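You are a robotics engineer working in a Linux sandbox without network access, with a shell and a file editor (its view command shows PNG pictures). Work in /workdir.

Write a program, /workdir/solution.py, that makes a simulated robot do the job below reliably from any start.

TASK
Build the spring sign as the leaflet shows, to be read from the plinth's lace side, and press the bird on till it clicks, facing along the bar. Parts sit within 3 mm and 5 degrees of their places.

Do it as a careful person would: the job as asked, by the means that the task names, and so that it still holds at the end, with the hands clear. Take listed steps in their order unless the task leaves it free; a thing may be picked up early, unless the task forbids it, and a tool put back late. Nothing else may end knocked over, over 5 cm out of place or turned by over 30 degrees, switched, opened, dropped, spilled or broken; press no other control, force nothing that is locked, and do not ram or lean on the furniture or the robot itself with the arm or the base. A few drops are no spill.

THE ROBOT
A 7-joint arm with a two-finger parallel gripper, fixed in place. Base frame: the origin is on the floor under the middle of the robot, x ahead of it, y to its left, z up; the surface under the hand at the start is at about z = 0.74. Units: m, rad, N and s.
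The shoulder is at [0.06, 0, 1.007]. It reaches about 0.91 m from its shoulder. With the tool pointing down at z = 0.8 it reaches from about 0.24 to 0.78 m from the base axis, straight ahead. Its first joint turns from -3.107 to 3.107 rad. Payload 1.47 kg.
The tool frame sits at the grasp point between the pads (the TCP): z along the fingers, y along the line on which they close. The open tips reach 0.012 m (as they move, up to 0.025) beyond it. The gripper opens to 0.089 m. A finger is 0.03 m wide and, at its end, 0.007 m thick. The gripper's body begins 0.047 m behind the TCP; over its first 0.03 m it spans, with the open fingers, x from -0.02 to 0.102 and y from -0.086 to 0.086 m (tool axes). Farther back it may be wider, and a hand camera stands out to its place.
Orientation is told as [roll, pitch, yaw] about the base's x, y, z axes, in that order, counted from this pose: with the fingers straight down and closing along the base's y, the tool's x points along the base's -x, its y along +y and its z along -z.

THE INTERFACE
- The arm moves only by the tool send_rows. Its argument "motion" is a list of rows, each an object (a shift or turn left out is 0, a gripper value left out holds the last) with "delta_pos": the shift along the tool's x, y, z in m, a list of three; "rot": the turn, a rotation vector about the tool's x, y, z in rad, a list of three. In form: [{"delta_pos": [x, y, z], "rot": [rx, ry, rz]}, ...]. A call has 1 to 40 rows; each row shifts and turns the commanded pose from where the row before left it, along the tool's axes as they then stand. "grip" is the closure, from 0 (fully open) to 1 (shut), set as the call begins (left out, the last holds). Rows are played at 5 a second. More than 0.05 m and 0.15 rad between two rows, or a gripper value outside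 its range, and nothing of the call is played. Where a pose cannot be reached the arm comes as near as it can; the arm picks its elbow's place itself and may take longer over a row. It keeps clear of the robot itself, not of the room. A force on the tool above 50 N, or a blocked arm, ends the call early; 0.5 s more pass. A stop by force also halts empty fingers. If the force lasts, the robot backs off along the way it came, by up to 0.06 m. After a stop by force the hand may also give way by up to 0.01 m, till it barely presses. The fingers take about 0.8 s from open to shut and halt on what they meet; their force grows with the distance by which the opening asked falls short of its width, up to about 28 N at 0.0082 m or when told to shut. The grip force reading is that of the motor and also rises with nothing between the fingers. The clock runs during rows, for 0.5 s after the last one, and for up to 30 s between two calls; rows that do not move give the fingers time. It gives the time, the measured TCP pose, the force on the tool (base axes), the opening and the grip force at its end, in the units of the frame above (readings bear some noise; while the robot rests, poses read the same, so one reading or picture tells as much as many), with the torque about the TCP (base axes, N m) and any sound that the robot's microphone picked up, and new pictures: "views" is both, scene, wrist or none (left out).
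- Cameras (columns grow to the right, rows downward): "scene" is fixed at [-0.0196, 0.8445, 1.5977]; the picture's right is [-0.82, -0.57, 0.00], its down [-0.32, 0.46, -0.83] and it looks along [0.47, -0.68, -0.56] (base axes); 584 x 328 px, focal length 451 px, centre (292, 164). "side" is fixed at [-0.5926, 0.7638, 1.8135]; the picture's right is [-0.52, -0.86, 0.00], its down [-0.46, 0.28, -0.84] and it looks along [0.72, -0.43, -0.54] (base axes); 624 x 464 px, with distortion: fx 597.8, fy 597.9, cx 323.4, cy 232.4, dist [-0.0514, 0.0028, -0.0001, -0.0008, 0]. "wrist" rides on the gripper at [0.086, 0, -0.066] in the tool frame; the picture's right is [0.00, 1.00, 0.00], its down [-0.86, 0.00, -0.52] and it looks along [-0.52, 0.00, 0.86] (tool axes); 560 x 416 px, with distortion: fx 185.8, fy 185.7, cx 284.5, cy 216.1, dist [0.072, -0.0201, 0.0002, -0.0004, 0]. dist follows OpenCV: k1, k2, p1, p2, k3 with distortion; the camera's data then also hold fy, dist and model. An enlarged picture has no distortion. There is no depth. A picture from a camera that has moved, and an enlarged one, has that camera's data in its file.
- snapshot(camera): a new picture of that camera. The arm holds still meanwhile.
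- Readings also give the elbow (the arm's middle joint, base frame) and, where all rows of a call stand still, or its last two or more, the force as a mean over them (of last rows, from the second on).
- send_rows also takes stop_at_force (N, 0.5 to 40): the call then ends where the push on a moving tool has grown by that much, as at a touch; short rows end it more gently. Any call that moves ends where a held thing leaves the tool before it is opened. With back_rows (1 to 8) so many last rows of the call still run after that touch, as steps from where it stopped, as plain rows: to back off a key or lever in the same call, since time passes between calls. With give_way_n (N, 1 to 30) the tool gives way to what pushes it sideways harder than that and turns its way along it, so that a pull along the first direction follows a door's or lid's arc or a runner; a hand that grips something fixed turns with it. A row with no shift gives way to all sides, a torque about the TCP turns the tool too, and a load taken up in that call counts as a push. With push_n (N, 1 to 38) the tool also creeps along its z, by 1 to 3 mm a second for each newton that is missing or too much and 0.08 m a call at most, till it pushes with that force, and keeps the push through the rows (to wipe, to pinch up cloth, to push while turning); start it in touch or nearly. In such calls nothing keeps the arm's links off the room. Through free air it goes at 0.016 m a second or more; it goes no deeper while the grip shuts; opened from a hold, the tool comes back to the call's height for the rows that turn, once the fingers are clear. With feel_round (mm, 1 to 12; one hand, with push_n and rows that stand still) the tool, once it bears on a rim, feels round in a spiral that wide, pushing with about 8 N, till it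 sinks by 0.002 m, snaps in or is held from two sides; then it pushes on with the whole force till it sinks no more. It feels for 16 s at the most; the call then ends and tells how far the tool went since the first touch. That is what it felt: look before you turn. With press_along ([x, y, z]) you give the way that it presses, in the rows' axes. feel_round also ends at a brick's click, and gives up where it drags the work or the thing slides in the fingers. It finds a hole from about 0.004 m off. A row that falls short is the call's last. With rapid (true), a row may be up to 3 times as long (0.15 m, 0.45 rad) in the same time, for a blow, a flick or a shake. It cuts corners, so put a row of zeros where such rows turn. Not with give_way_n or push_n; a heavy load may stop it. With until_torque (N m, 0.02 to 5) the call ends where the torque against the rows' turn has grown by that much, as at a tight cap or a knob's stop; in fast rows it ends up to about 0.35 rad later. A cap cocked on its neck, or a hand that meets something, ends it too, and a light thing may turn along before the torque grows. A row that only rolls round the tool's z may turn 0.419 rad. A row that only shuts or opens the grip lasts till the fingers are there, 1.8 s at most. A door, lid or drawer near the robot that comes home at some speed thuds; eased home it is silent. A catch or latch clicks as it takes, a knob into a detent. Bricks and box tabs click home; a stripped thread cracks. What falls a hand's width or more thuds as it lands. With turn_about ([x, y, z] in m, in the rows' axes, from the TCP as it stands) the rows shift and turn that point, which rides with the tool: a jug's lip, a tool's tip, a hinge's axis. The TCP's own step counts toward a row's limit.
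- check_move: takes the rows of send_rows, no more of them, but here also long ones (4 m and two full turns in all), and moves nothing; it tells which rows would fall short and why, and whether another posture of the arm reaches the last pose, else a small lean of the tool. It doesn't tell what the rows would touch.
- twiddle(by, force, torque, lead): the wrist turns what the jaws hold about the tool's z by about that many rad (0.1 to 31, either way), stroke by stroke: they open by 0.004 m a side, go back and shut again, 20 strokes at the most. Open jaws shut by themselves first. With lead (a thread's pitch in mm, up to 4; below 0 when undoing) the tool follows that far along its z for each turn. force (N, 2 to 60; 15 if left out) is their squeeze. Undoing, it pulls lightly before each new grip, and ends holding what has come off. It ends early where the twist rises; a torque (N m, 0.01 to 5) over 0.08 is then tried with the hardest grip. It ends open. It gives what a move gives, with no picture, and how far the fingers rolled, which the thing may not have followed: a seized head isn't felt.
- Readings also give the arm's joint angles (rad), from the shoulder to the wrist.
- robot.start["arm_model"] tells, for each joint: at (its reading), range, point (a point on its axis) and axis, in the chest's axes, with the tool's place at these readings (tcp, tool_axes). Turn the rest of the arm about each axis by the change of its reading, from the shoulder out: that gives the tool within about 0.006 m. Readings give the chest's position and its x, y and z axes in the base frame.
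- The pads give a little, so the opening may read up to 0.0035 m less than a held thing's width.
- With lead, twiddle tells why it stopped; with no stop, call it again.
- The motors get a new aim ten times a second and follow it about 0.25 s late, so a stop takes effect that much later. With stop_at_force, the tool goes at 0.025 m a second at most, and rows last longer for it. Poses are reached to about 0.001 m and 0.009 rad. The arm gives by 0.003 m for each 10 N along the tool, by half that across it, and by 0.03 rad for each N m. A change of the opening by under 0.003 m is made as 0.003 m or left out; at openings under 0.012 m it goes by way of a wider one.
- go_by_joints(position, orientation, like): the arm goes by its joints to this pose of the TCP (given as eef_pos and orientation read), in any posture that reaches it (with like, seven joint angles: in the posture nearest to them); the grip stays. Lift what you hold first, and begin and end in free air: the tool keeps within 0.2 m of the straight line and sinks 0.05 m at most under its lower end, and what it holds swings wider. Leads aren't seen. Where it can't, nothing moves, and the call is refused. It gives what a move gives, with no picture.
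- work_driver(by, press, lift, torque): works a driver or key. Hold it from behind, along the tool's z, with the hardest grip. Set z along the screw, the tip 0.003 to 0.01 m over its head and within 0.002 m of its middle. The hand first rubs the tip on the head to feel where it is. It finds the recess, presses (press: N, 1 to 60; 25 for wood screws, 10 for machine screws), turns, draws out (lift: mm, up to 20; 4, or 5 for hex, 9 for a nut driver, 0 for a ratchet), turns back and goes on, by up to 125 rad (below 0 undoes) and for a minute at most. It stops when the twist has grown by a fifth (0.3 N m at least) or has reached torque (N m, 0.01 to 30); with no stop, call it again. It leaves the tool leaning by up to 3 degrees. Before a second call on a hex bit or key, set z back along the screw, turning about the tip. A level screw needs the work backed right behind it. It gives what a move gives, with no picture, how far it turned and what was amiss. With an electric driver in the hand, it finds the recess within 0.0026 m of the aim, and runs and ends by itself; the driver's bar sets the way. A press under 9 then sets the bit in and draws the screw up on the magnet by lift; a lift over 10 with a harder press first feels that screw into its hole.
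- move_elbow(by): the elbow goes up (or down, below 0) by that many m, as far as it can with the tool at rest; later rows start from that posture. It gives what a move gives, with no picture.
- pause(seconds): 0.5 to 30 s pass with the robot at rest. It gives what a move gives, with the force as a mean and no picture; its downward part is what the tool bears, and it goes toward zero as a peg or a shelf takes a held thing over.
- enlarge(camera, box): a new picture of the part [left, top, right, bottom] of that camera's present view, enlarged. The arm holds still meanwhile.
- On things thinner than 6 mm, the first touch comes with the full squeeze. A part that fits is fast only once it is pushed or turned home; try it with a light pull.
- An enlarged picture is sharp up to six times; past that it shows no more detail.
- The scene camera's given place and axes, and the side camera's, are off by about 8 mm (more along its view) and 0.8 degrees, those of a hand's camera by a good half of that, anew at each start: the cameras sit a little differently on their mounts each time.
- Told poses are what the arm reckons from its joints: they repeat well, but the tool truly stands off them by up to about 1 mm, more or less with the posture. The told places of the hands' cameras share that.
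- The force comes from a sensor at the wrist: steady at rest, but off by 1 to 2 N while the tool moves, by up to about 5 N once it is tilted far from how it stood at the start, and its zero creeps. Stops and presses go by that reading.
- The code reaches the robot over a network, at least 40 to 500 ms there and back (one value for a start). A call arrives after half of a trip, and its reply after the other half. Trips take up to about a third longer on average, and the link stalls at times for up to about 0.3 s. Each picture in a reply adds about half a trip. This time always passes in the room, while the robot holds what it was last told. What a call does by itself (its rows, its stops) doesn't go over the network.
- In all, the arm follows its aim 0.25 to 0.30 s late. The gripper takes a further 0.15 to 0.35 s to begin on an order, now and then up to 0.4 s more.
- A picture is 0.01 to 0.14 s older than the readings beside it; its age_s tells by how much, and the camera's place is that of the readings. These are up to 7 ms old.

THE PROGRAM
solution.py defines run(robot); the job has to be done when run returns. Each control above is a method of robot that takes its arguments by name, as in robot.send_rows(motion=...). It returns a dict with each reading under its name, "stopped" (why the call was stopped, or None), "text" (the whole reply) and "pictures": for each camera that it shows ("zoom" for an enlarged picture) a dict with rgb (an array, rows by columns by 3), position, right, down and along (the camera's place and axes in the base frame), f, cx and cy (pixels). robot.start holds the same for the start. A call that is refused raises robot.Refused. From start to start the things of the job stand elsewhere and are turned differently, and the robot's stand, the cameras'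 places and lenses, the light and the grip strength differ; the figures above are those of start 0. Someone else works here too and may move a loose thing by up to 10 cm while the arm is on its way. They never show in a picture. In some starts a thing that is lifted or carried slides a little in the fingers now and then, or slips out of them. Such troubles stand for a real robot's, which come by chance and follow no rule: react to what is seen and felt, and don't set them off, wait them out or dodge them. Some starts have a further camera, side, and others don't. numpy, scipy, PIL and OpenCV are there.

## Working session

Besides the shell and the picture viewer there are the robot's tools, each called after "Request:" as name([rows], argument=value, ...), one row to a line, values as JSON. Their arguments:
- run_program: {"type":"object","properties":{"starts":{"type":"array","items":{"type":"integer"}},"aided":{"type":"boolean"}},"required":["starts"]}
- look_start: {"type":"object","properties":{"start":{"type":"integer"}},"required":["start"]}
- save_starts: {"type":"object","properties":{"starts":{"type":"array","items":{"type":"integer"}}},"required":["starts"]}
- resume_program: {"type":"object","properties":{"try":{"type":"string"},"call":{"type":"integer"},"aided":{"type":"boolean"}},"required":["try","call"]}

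Start 0 reads:
clock: 0.0
eef_pos: [0.4873, -0.2179, 0.9934]
orientation: [0.0, 0.0, 0.0]
wrist_force: [0.0, 0.0, 0.0]
wrist_torque: [0.0, 0.0, 0.0]
grip_width: 0.0887
gripper_force: 0.1
joint angles: [-0.447, 0.017, -0.024, 1.944, 0.0, 1.18, 2.669]
elbow: [0.111, -0.026, 1.299]
chest position: [-0.0001, -0.0, 1.007]
chest axes: [[1.0, 0.0004, 0.0], [-0.0004, 1.0, 0.0], [0.0, 0.0, 1.0]]
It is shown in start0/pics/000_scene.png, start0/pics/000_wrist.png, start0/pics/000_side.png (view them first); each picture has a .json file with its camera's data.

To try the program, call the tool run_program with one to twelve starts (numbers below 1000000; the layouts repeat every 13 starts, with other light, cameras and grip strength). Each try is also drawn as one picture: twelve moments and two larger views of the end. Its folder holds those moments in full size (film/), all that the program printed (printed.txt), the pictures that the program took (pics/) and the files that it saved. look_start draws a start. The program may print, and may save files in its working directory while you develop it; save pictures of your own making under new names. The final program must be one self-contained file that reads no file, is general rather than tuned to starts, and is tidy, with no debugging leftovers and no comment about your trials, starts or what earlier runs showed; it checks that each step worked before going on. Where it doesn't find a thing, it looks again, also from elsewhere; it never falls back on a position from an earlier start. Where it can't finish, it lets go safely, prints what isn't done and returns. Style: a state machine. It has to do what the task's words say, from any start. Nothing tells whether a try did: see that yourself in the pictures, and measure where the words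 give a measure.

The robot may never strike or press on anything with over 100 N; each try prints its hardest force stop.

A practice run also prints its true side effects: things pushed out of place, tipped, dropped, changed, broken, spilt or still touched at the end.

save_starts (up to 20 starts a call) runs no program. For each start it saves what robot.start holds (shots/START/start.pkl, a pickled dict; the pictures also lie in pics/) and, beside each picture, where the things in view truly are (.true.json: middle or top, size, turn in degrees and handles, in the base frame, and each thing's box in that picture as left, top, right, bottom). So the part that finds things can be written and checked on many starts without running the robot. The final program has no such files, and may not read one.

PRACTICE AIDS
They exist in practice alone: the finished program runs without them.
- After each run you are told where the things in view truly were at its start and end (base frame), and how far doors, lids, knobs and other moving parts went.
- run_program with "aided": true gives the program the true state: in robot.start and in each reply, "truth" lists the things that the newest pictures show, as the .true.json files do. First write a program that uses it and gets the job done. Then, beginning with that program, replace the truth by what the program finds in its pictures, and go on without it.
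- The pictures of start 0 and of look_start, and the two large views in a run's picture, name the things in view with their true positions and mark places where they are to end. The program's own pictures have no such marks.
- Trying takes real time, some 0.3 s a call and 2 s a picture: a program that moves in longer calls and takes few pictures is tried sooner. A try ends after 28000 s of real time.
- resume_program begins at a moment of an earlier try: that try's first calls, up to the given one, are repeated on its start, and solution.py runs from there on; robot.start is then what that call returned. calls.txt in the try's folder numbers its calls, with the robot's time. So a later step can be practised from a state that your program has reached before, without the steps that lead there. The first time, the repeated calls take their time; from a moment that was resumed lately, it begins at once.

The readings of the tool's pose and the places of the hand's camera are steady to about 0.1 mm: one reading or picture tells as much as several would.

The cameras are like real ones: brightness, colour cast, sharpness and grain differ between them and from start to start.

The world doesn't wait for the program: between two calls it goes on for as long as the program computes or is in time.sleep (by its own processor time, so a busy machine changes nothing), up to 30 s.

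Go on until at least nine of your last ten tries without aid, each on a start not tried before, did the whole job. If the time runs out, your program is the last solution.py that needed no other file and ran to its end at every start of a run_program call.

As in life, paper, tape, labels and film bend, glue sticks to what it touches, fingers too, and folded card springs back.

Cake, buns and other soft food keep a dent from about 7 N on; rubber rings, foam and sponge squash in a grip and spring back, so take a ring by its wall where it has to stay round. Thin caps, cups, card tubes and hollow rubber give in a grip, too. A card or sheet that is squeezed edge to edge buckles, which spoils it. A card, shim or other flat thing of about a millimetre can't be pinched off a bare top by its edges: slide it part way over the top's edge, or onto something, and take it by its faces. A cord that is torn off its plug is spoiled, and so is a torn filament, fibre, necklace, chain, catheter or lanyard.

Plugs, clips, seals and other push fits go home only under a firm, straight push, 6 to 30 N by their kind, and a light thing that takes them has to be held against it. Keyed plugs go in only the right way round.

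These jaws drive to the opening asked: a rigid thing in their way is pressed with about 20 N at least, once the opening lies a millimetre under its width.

```bash
cd /workdir; ls -laR . | head -50; cat start0/pics/*.json; nproc; free -g; python3 -V; pip list 2>/dev/null
```

```text
.:
total 16
drwxr-xr-x  4 agent agent 4096 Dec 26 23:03 .
drwxr-xr-x 22 root  root  4096 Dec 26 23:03 ..
drwxr-xr-x  2 agent agent 4096 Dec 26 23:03 pics
drwxr-xr-x  3 agent agent 4096 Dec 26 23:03 start0

./pics:
total 8
drwxr-xr-x 2 agent agent 4096 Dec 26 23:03 .
drwxr-xr-x 4 agent agent 4096 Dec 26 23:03 ..

./start0:
total 12
drwxr-xr-x 3 agent agent 4096 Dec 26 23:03 .
drwxr-xr-x 4 agent agent 4096 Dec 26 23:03 ..
drwxr-xr-x 2 agent agent 4096 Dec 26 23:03 pics

./start0/pics:
total 1064
drwxr-xr-x 2 agent agent   4096 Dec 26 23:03 .
drwxr-xr-x 3 agent agent   4096 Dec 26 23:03 ..
-rw-r--r-- 1 agent agent    199 Jan  1  1970 000_scene.json
-rw-r--r-- 1 agent agent 320888 Jan  1  1970 000_scene.png
-rw-r--r-- 1 agent agent    278 Jan  1  1970 000_side.json
-rw-r--r-- 1 agent agent 435857 Jan  1  1970 000_side.png
-rw-r--r-- 1 agent agent    275 Jan  1  1970 000_wrist.json
-rw-r--r-- 1 agent agent 306216 Jan  1  1970 000_wrist.png
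{"position": [-0.0196, 0.8445, 1.5977], "right": [-0.8238, -0.5668, 0.0], "down": [-0.3198, 0.4648, -0.8257], "along": [0.468, -0.6802, -0.5642], "f": 450.6, "cx": 292.0, "cy": 164.0, "age_s": 0.029}{"position": [-0.5926, 0.7638, 1.8135], "right": [-0.5158, -0.8567, 0.0], "down": [-0.463, 0.2788, -0.8414], "along": [0.7208, -0.434, -0.5405], "f": 597.8, "cx": 323.4, "cy": 232.4, "fy": 597.9, "dist": [-0.0514, 0.0028, -0.0001, -0.0008, 0], "model": "radial", "age_s": 0.034}{"position": [0.4017, -0.2181, 1.0605], "right": [-0.0004, 1.0, 0.0023], "down": [0.8559, -0.0009, 0.5172], "along": [0.5172, 0.0022, -0.8559], "f": 185.8, "cx": 284.5, "cy": 216.1, "fy": 185.7, "dist": [0.072, -0.0201, 0.0002, -0.0004, 0], "model": "radial", "age_s": 0.047}2
               total        used        free      shared  buff/cache   available
Mem:               3           0           3           0           0           3
Swap:              0           0           0
Python 3.13.15
```

View /workdir/start0/pics/000_scene.png

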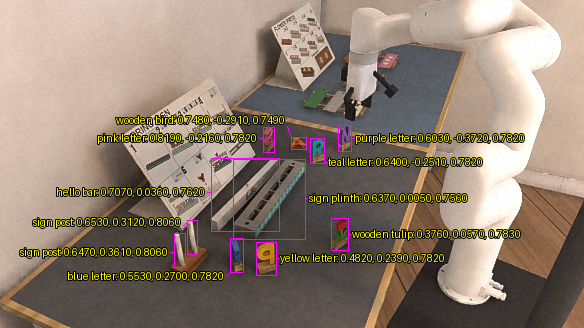

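View /workdir/start0/pics/000_wrist.png

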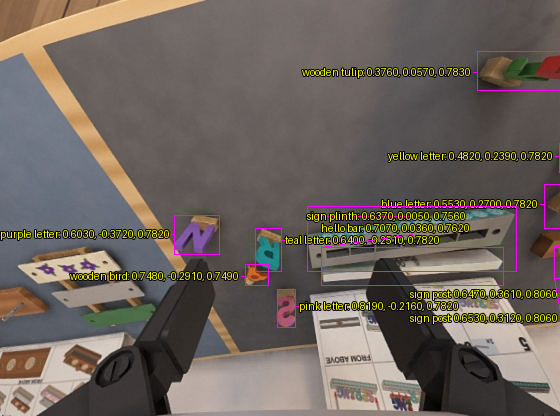

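View /workdir/start0/pics/000_side.png

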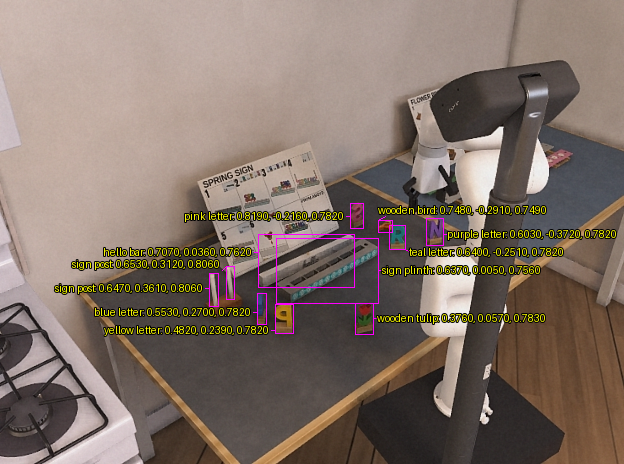

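Request:
save_starts(starts=[0,1,2,3,4,5,6,7,8,9,10,11,12,13,14,15,16,17,18,19])

```text
shots/0: start.pkl, pics/000_scene.true.json, pics/000_wrist.true.json, pics/000_side.true.json
shots/1: start.pkl, pics/000_scene.true.json, pics/000_wrist.true.json, pics/000_side.true.json
shots/2: start.pkl, pics/000_scene.true.json, pics/000_wrist.true.json, pics/000_side.true.json
shots/3: start.pkl, pics/000_scene.true.json, pics/000_wrist.true.json, pics/000_side.true.json
shots/4: start.pkl, pics/000_scene.true.json, pics/000_wrist.true.json, pics/000_side.true.json
shots/5: start.pkl, pics/000_scene.true.json, pics/000_wrist.true.json, pics/000_side.true.json
shots/6: start.pkl, pics/000_scene.true.json, pics/000_wrist.true.json, pics/000_side.true.json
shots/7: start.pkl, pics/000_scene.true.json, pics/000_wrist.true.json, pics/000_side.true.json
shots/8: start.pkl, pics/000_scene.true.json, pics/000_wrist.true.json, pics/000_side.true.json
shots/9: start.pkl, pics/000_scene.true.json, pics/000_wrist.true.json, pics/000_side.true.json
shots/10: start.pkl, pics/000_scene.true.json, pics/000_wrist.true.json, pics/000_side.true.json
shots/11: start.pkl, pics/000_scene.true.json, pics/000_wrist.true.json, pics/000_side.true.json
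shots/12: start.pkl, pics/000_scene.true.json, pics/000_wrist.true.json, pics/000_side.true.json
shots/13: start.pkl, pics/000_scene.true.json, pics/000_wrist.true.json, pics/000_side.true.json
shots/14: start.pkl, pics/000_scene.true.json, pics/000_wrist.true.json, pics/000_side.true.json
shots/15: start.pkl, pics/000_scene.true.json, pics/000_wrist.true.json, pics/000_side.true.json
shots/16: start.pkl, pics/000_scene.true.json, pics/000_wrist.true.json, pics/000_side.true.json
shots/17: start.pkl, pics/000_scene.true.json, pics/000_wrist.true.json, pics/000_side.true.json
shots/18: start.pkl, pics/000_scene.true.json, pics/000_wrist.true.json, pics/000_side.true.json
shots/19: start.pkl, pics/000_scene.true.json, pics/000_wrist.true.json, pics/000_side.true.json
```

Request:
look_start(start=1)

```text
clock: 0.0
eef_pos: [0.365, 0.1427, 1.0854]
orientation: [0.0, 0.0, 0.004]
wrist_force: [0.0, 0.0, 0.0]
wrist_torque: [0.0, 0.0, 0.0]
grip_width: 0.0888
gripper_force: 0.0
joint angles: [1.129, -0.569, -0.503, 2.145, -0.262, 1.508, -2.431]
elbow: [0.0319, -0.1181, 1.2789]
chest position: [-0.0002, 0.0001, 1.0071]
chest axes: [[1.0, 0.0004, 0.0], [-0.0004, 1.0, 0.0], [0.0, 0.0, 1.0]]
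pictures: runs/002_start1/pics/000_scene.png, runs/002_start1/pics/000_wrist.png, runs/002_start1/pics/000_side.png
```

```bash
cd /workdir; ls -R shots/0 runs; cat shots/0/pics/000_scene.true.json; echo; python3 -c "
import pickle
d=pickle.load(open('shots/0/start.pkl','rb'))
for k,v in d.items():
    if k=='pictures':
        for c,p in v.items(): print(c,{a:(b if a!='rgb' else b.shape) for a,b in p.items()})
    else: print(k,v)
"; python3 -c "
import numpy,scipy,cv2,PIL;print(numpy.__version__,scipy.__version__,cv2.__version__,PIL.__version__)"; python3 -c "import matplotlib"; python3 -c "import torch";python3 -c "import sklearn"; which gcc g++ cc
```

```text
runs:
002_start1

runs/002_start1:
pics

runs/002_start1/pics:
000_scene.json
000_scene.png
000_side.json
000_side.png
000_wrist.json
000_wrist.png

shots/0:
pics
start.pkl

shots/0/pics:
000_scene.json
000_scene.png
000_scene.true.json
000_side.json
000_side.png
000_side.true.json
000_wrist.json
000_wrist.png
000_wrist.true.json
{"time_s": 0.0, "things": [{"name": "pink letter", "centre": [0.819, -0.216, 0.782], "size": [0.044, 0.02, 0.084], "yaw": 98.0, "tilt": 0, "foot_top_z": [0.74, 0.824], "box": [263, 127, 274, 152]}, {"name": "yellow letter", "centre": [0.482, 0.239, 0.782], "size": [0.044, 0.02, 0.084], "yaw": 58.0, "tilt": 0, "foot_top_z": [0.74, 0.823], "box": [256, 242, 276, 275]}, {"name": "teal letter", "centre": [0.64, -0.251, 0.782], "size": [0.044, 0.02, 0.084], "yaw": -117.0, "tilt": 0, "foot_top_z": [0.74, 0.823], "box": [310, 138, 324, 163]}, {"name": "wooden tulip", "centre": [0.376, 0.057, 0.783], "size": [0.044, 0.02, 0.086], "yaw": -104.0, "tilt": 0, "foot_top_z": [0.74, 0.825], "box": [331, 218, 348, 250]}, {"name": "purple letter", "centre": [0.603, -0.372, 0.782], "size": [0.044, 0.02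, 0.084], "yaw": -102.0, "tilt": 0, "foot_top_z": [0.74, 0.823], "box": [338, 125, 351, 151]}, {"name": "blue letter", "centre": [0.553, 0.27, 0.782], "size": [0.044, 0.02, 0.083], "yaw": 149.0, "tilt": 0, "foot_top_z": [0.74, 0.823], "box": [230, 238, 243, 272]}, {"name": "sign post", "centre": [0.647, 0.361, 0.806], "size": [0.012, 0.012, 0.12], "yaw": -83.0, "tilt": 0, "foot_top_z": [0.746, 0.866], "box": [174, 233, 185, 267]}, {"name": "sign post", "centre": [0.653, 0.312, 0.806], "size": [0.012, 0.012, 0.12], "yaw": -83.0, "tilt": 0, "foot_top_z": [0.746, 0.866], "box": [187, 220, 197, 254]}, {"name": "hello bar", "centre": [0.707, 0.036, 0.762], "size": [0.344, 0.022, 0.045], "yaw": -83.0, "tilt": 0, "foot_top_z": [0.74, 0.785], "box": [211, 158, 279, 231]}, {"name": "wooden bird", "centre": [0.748, -0.291, 0.749], "size": [0.055, 0.022, 0.044], "yaw": -129.0, "tilt": 99, "foot_top_z": [0.734, 0.764], "box": [291, 137, 306, 149]}, {"name": "sign plinth", "centre": [0.637, 0.005, 0.756], "size": [0.35, 0.066, 0.032], "yaw": -79.0, "tilt": 0, "foot_top_z": [0.74, 0.772], "box": [233, 159, 305, 239]}]}
stopped None
text clock: 0.0
eef_pos: [0.4873, -0.2179, 0.9934]
orientation: [0.0, 0.0, 0.0]
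wrist_force: [0.0, 0.0, 0.0]
wrist_torque: [0.0, 0.0, 0.0]
grip_width: 0.0887
gripper_force: 0.1
joint angles: [-0.447, 0.017, -0.024, 1.944, 0.0, 1.18, 2.669]
elbow: [0.111, -0.026, 1.299]
chest position: [-0.0001, -0.0, 1.007]
chest axes: [[1.0, 0.0004, 0.0], [-0.0004, 1.0, 0.0], [0.0, 0.0, 1.0]]
clock 0.0
eef_pos [0.4873, -0.2179, 0.9934]
orientation [0.0, 0.0, 0.0]
wrist_force [0.0, 0.0, 0.0]
wrist_torque [0.0, 0.0, 0.0]
grip_width 0.0887
gripper_force 0.1
joint angles [-0.447, 0.017, -0.024, 1.944, 0.0, 1.18, 2.669]
elbow [0.111, -0.026, 1.299]
chest position [-0.0001, -0.0, 1.007]
chest axes [[1.0, 0.0004, 0.0], [-0.0004, 1.0, 0.0], [0.0, 0.0, 1.0]]
scene {'position': array([-0.0196,  0.8445,  1.5977]), 'right': array([-0.8238, -0.5668,  0.    ]), 'down': array([-0.3198,  0.4648, -0.8257]), 'along': array([ 0.468 , -0.6802, -0.5642]), 'f': 450.6, 'cx': 292.0, 'cy': 164.0, 'age_s': 0.029, 'rgb': (328, 584, 3)}
wrist {'position': array([ 0.4017, -0.2181,  1.0605]), 'right': array([-4.0e-04,  1.0e+00,  2.3e-03]), 'down': array([ 0.8559, -0.0009,  0.5172]), 'along': array([ 0.5172,  0.0022, -0.8559]), 'f': 185.8, 'cx': 284.5, 'cy': 216.1, 'fy': 185.7, 'dist': array([ 0.072 , -0.0201,  0.0002, -0.0004,  0.    ]), 'model': 'radial', 'age_s': 0.047, 'rgb': (416, 560, 3)}
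side {'position': array([-0.5926,  0.7638,  1.8135]), 'right': array([-0.5158, -0.8567,  0.    ]), 'down': array([-0.463 ,  0.2788, -0.8414]), 'along': array([ 0.7208, -0.434 , -0.5405]), 'f': 597.8, 'cx': 323.4, 'cy': 232.4, 'fy': 597.9, 'dist': array([-0.0514,  0.0028, -0.0001, -0.0008,  0.    ]), 'model': 'radial', 'age_s': 0.034, 'rgb': (464, 624, 3)}
arm_model {'at': [-0.4475, 0.01763, -0.02443, 1.94395, 0.00035, 1.18037, 2.66913], 'range': [[-3.05433, 3.05433], [-2.02458, 2.05949], [-3.05433, 3.05433], [-0.05236, 3.15905], [-3.05433, 3.05433], [-1.65806, 3.10669], [-3.05433, 3.05433]], 'point': [[0.06, 0.0, 0.0], [0.06, 0.0, 0.0], [0.0647, -0.0022, 0.293], [0.1114, -0.0261, 0.292], [0.4197, -0.1835, 0.2332], [0.4197, -0.1835, 0.2332], [0.4874, -0.2181, 0.1362]], 'axis': [[0.0, 0.0, 1.0], [0.4327, 0.9015, 0.0], [0.0159, -0.0077, 0.9998], [0.4547, 0.8907, -0.0004], [0.8234, -0.4205, -0.381], [0.4548, 0.8906, -0.0001], [-0.0004, 0.0001, -1.0]], 'slides': [False, False, False, False, False, False, False], 'tcp': [0.4873, -0.2181, -0.0136], 'tool_axes': [[-1.0, -0.0003, 0.0004], [-0.0003, 1.0, 0.0001], [-0.0004, 0.0001, -1.0]]}
2.3.5 1.16.1 4.12.0 12.3.0Traceback (most recent call last):
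  File "<string>", line 1, in <module>
    import matplotlib
ModuleNotFoundError: No module named 'matplotlib'
Traceback (most recent call last):
  File "<string>", line 1, in <module>
    import torch
ModuleNotFoundError: No module named 'torch'
Traceback (most recent call last):
  File "<string>", line 1, in <module>
    import sklearn
ModuleNotFoundError: No module named 'sklearn'
which: no gcc in (/usr/local/sbin:/usr/local/bin:/usr/sbin:/usr/bin:/sbin:/bin)
which: no g++ in (/usr/local/sbin:/usr/local/bin:/usr/sbin:/usr/bin:/sbin:/bin)
which: no cc in (/usr/local/sbin:/usr/local/bin:/usr/sbin:/usr/bin:/sbin:/bin)
```

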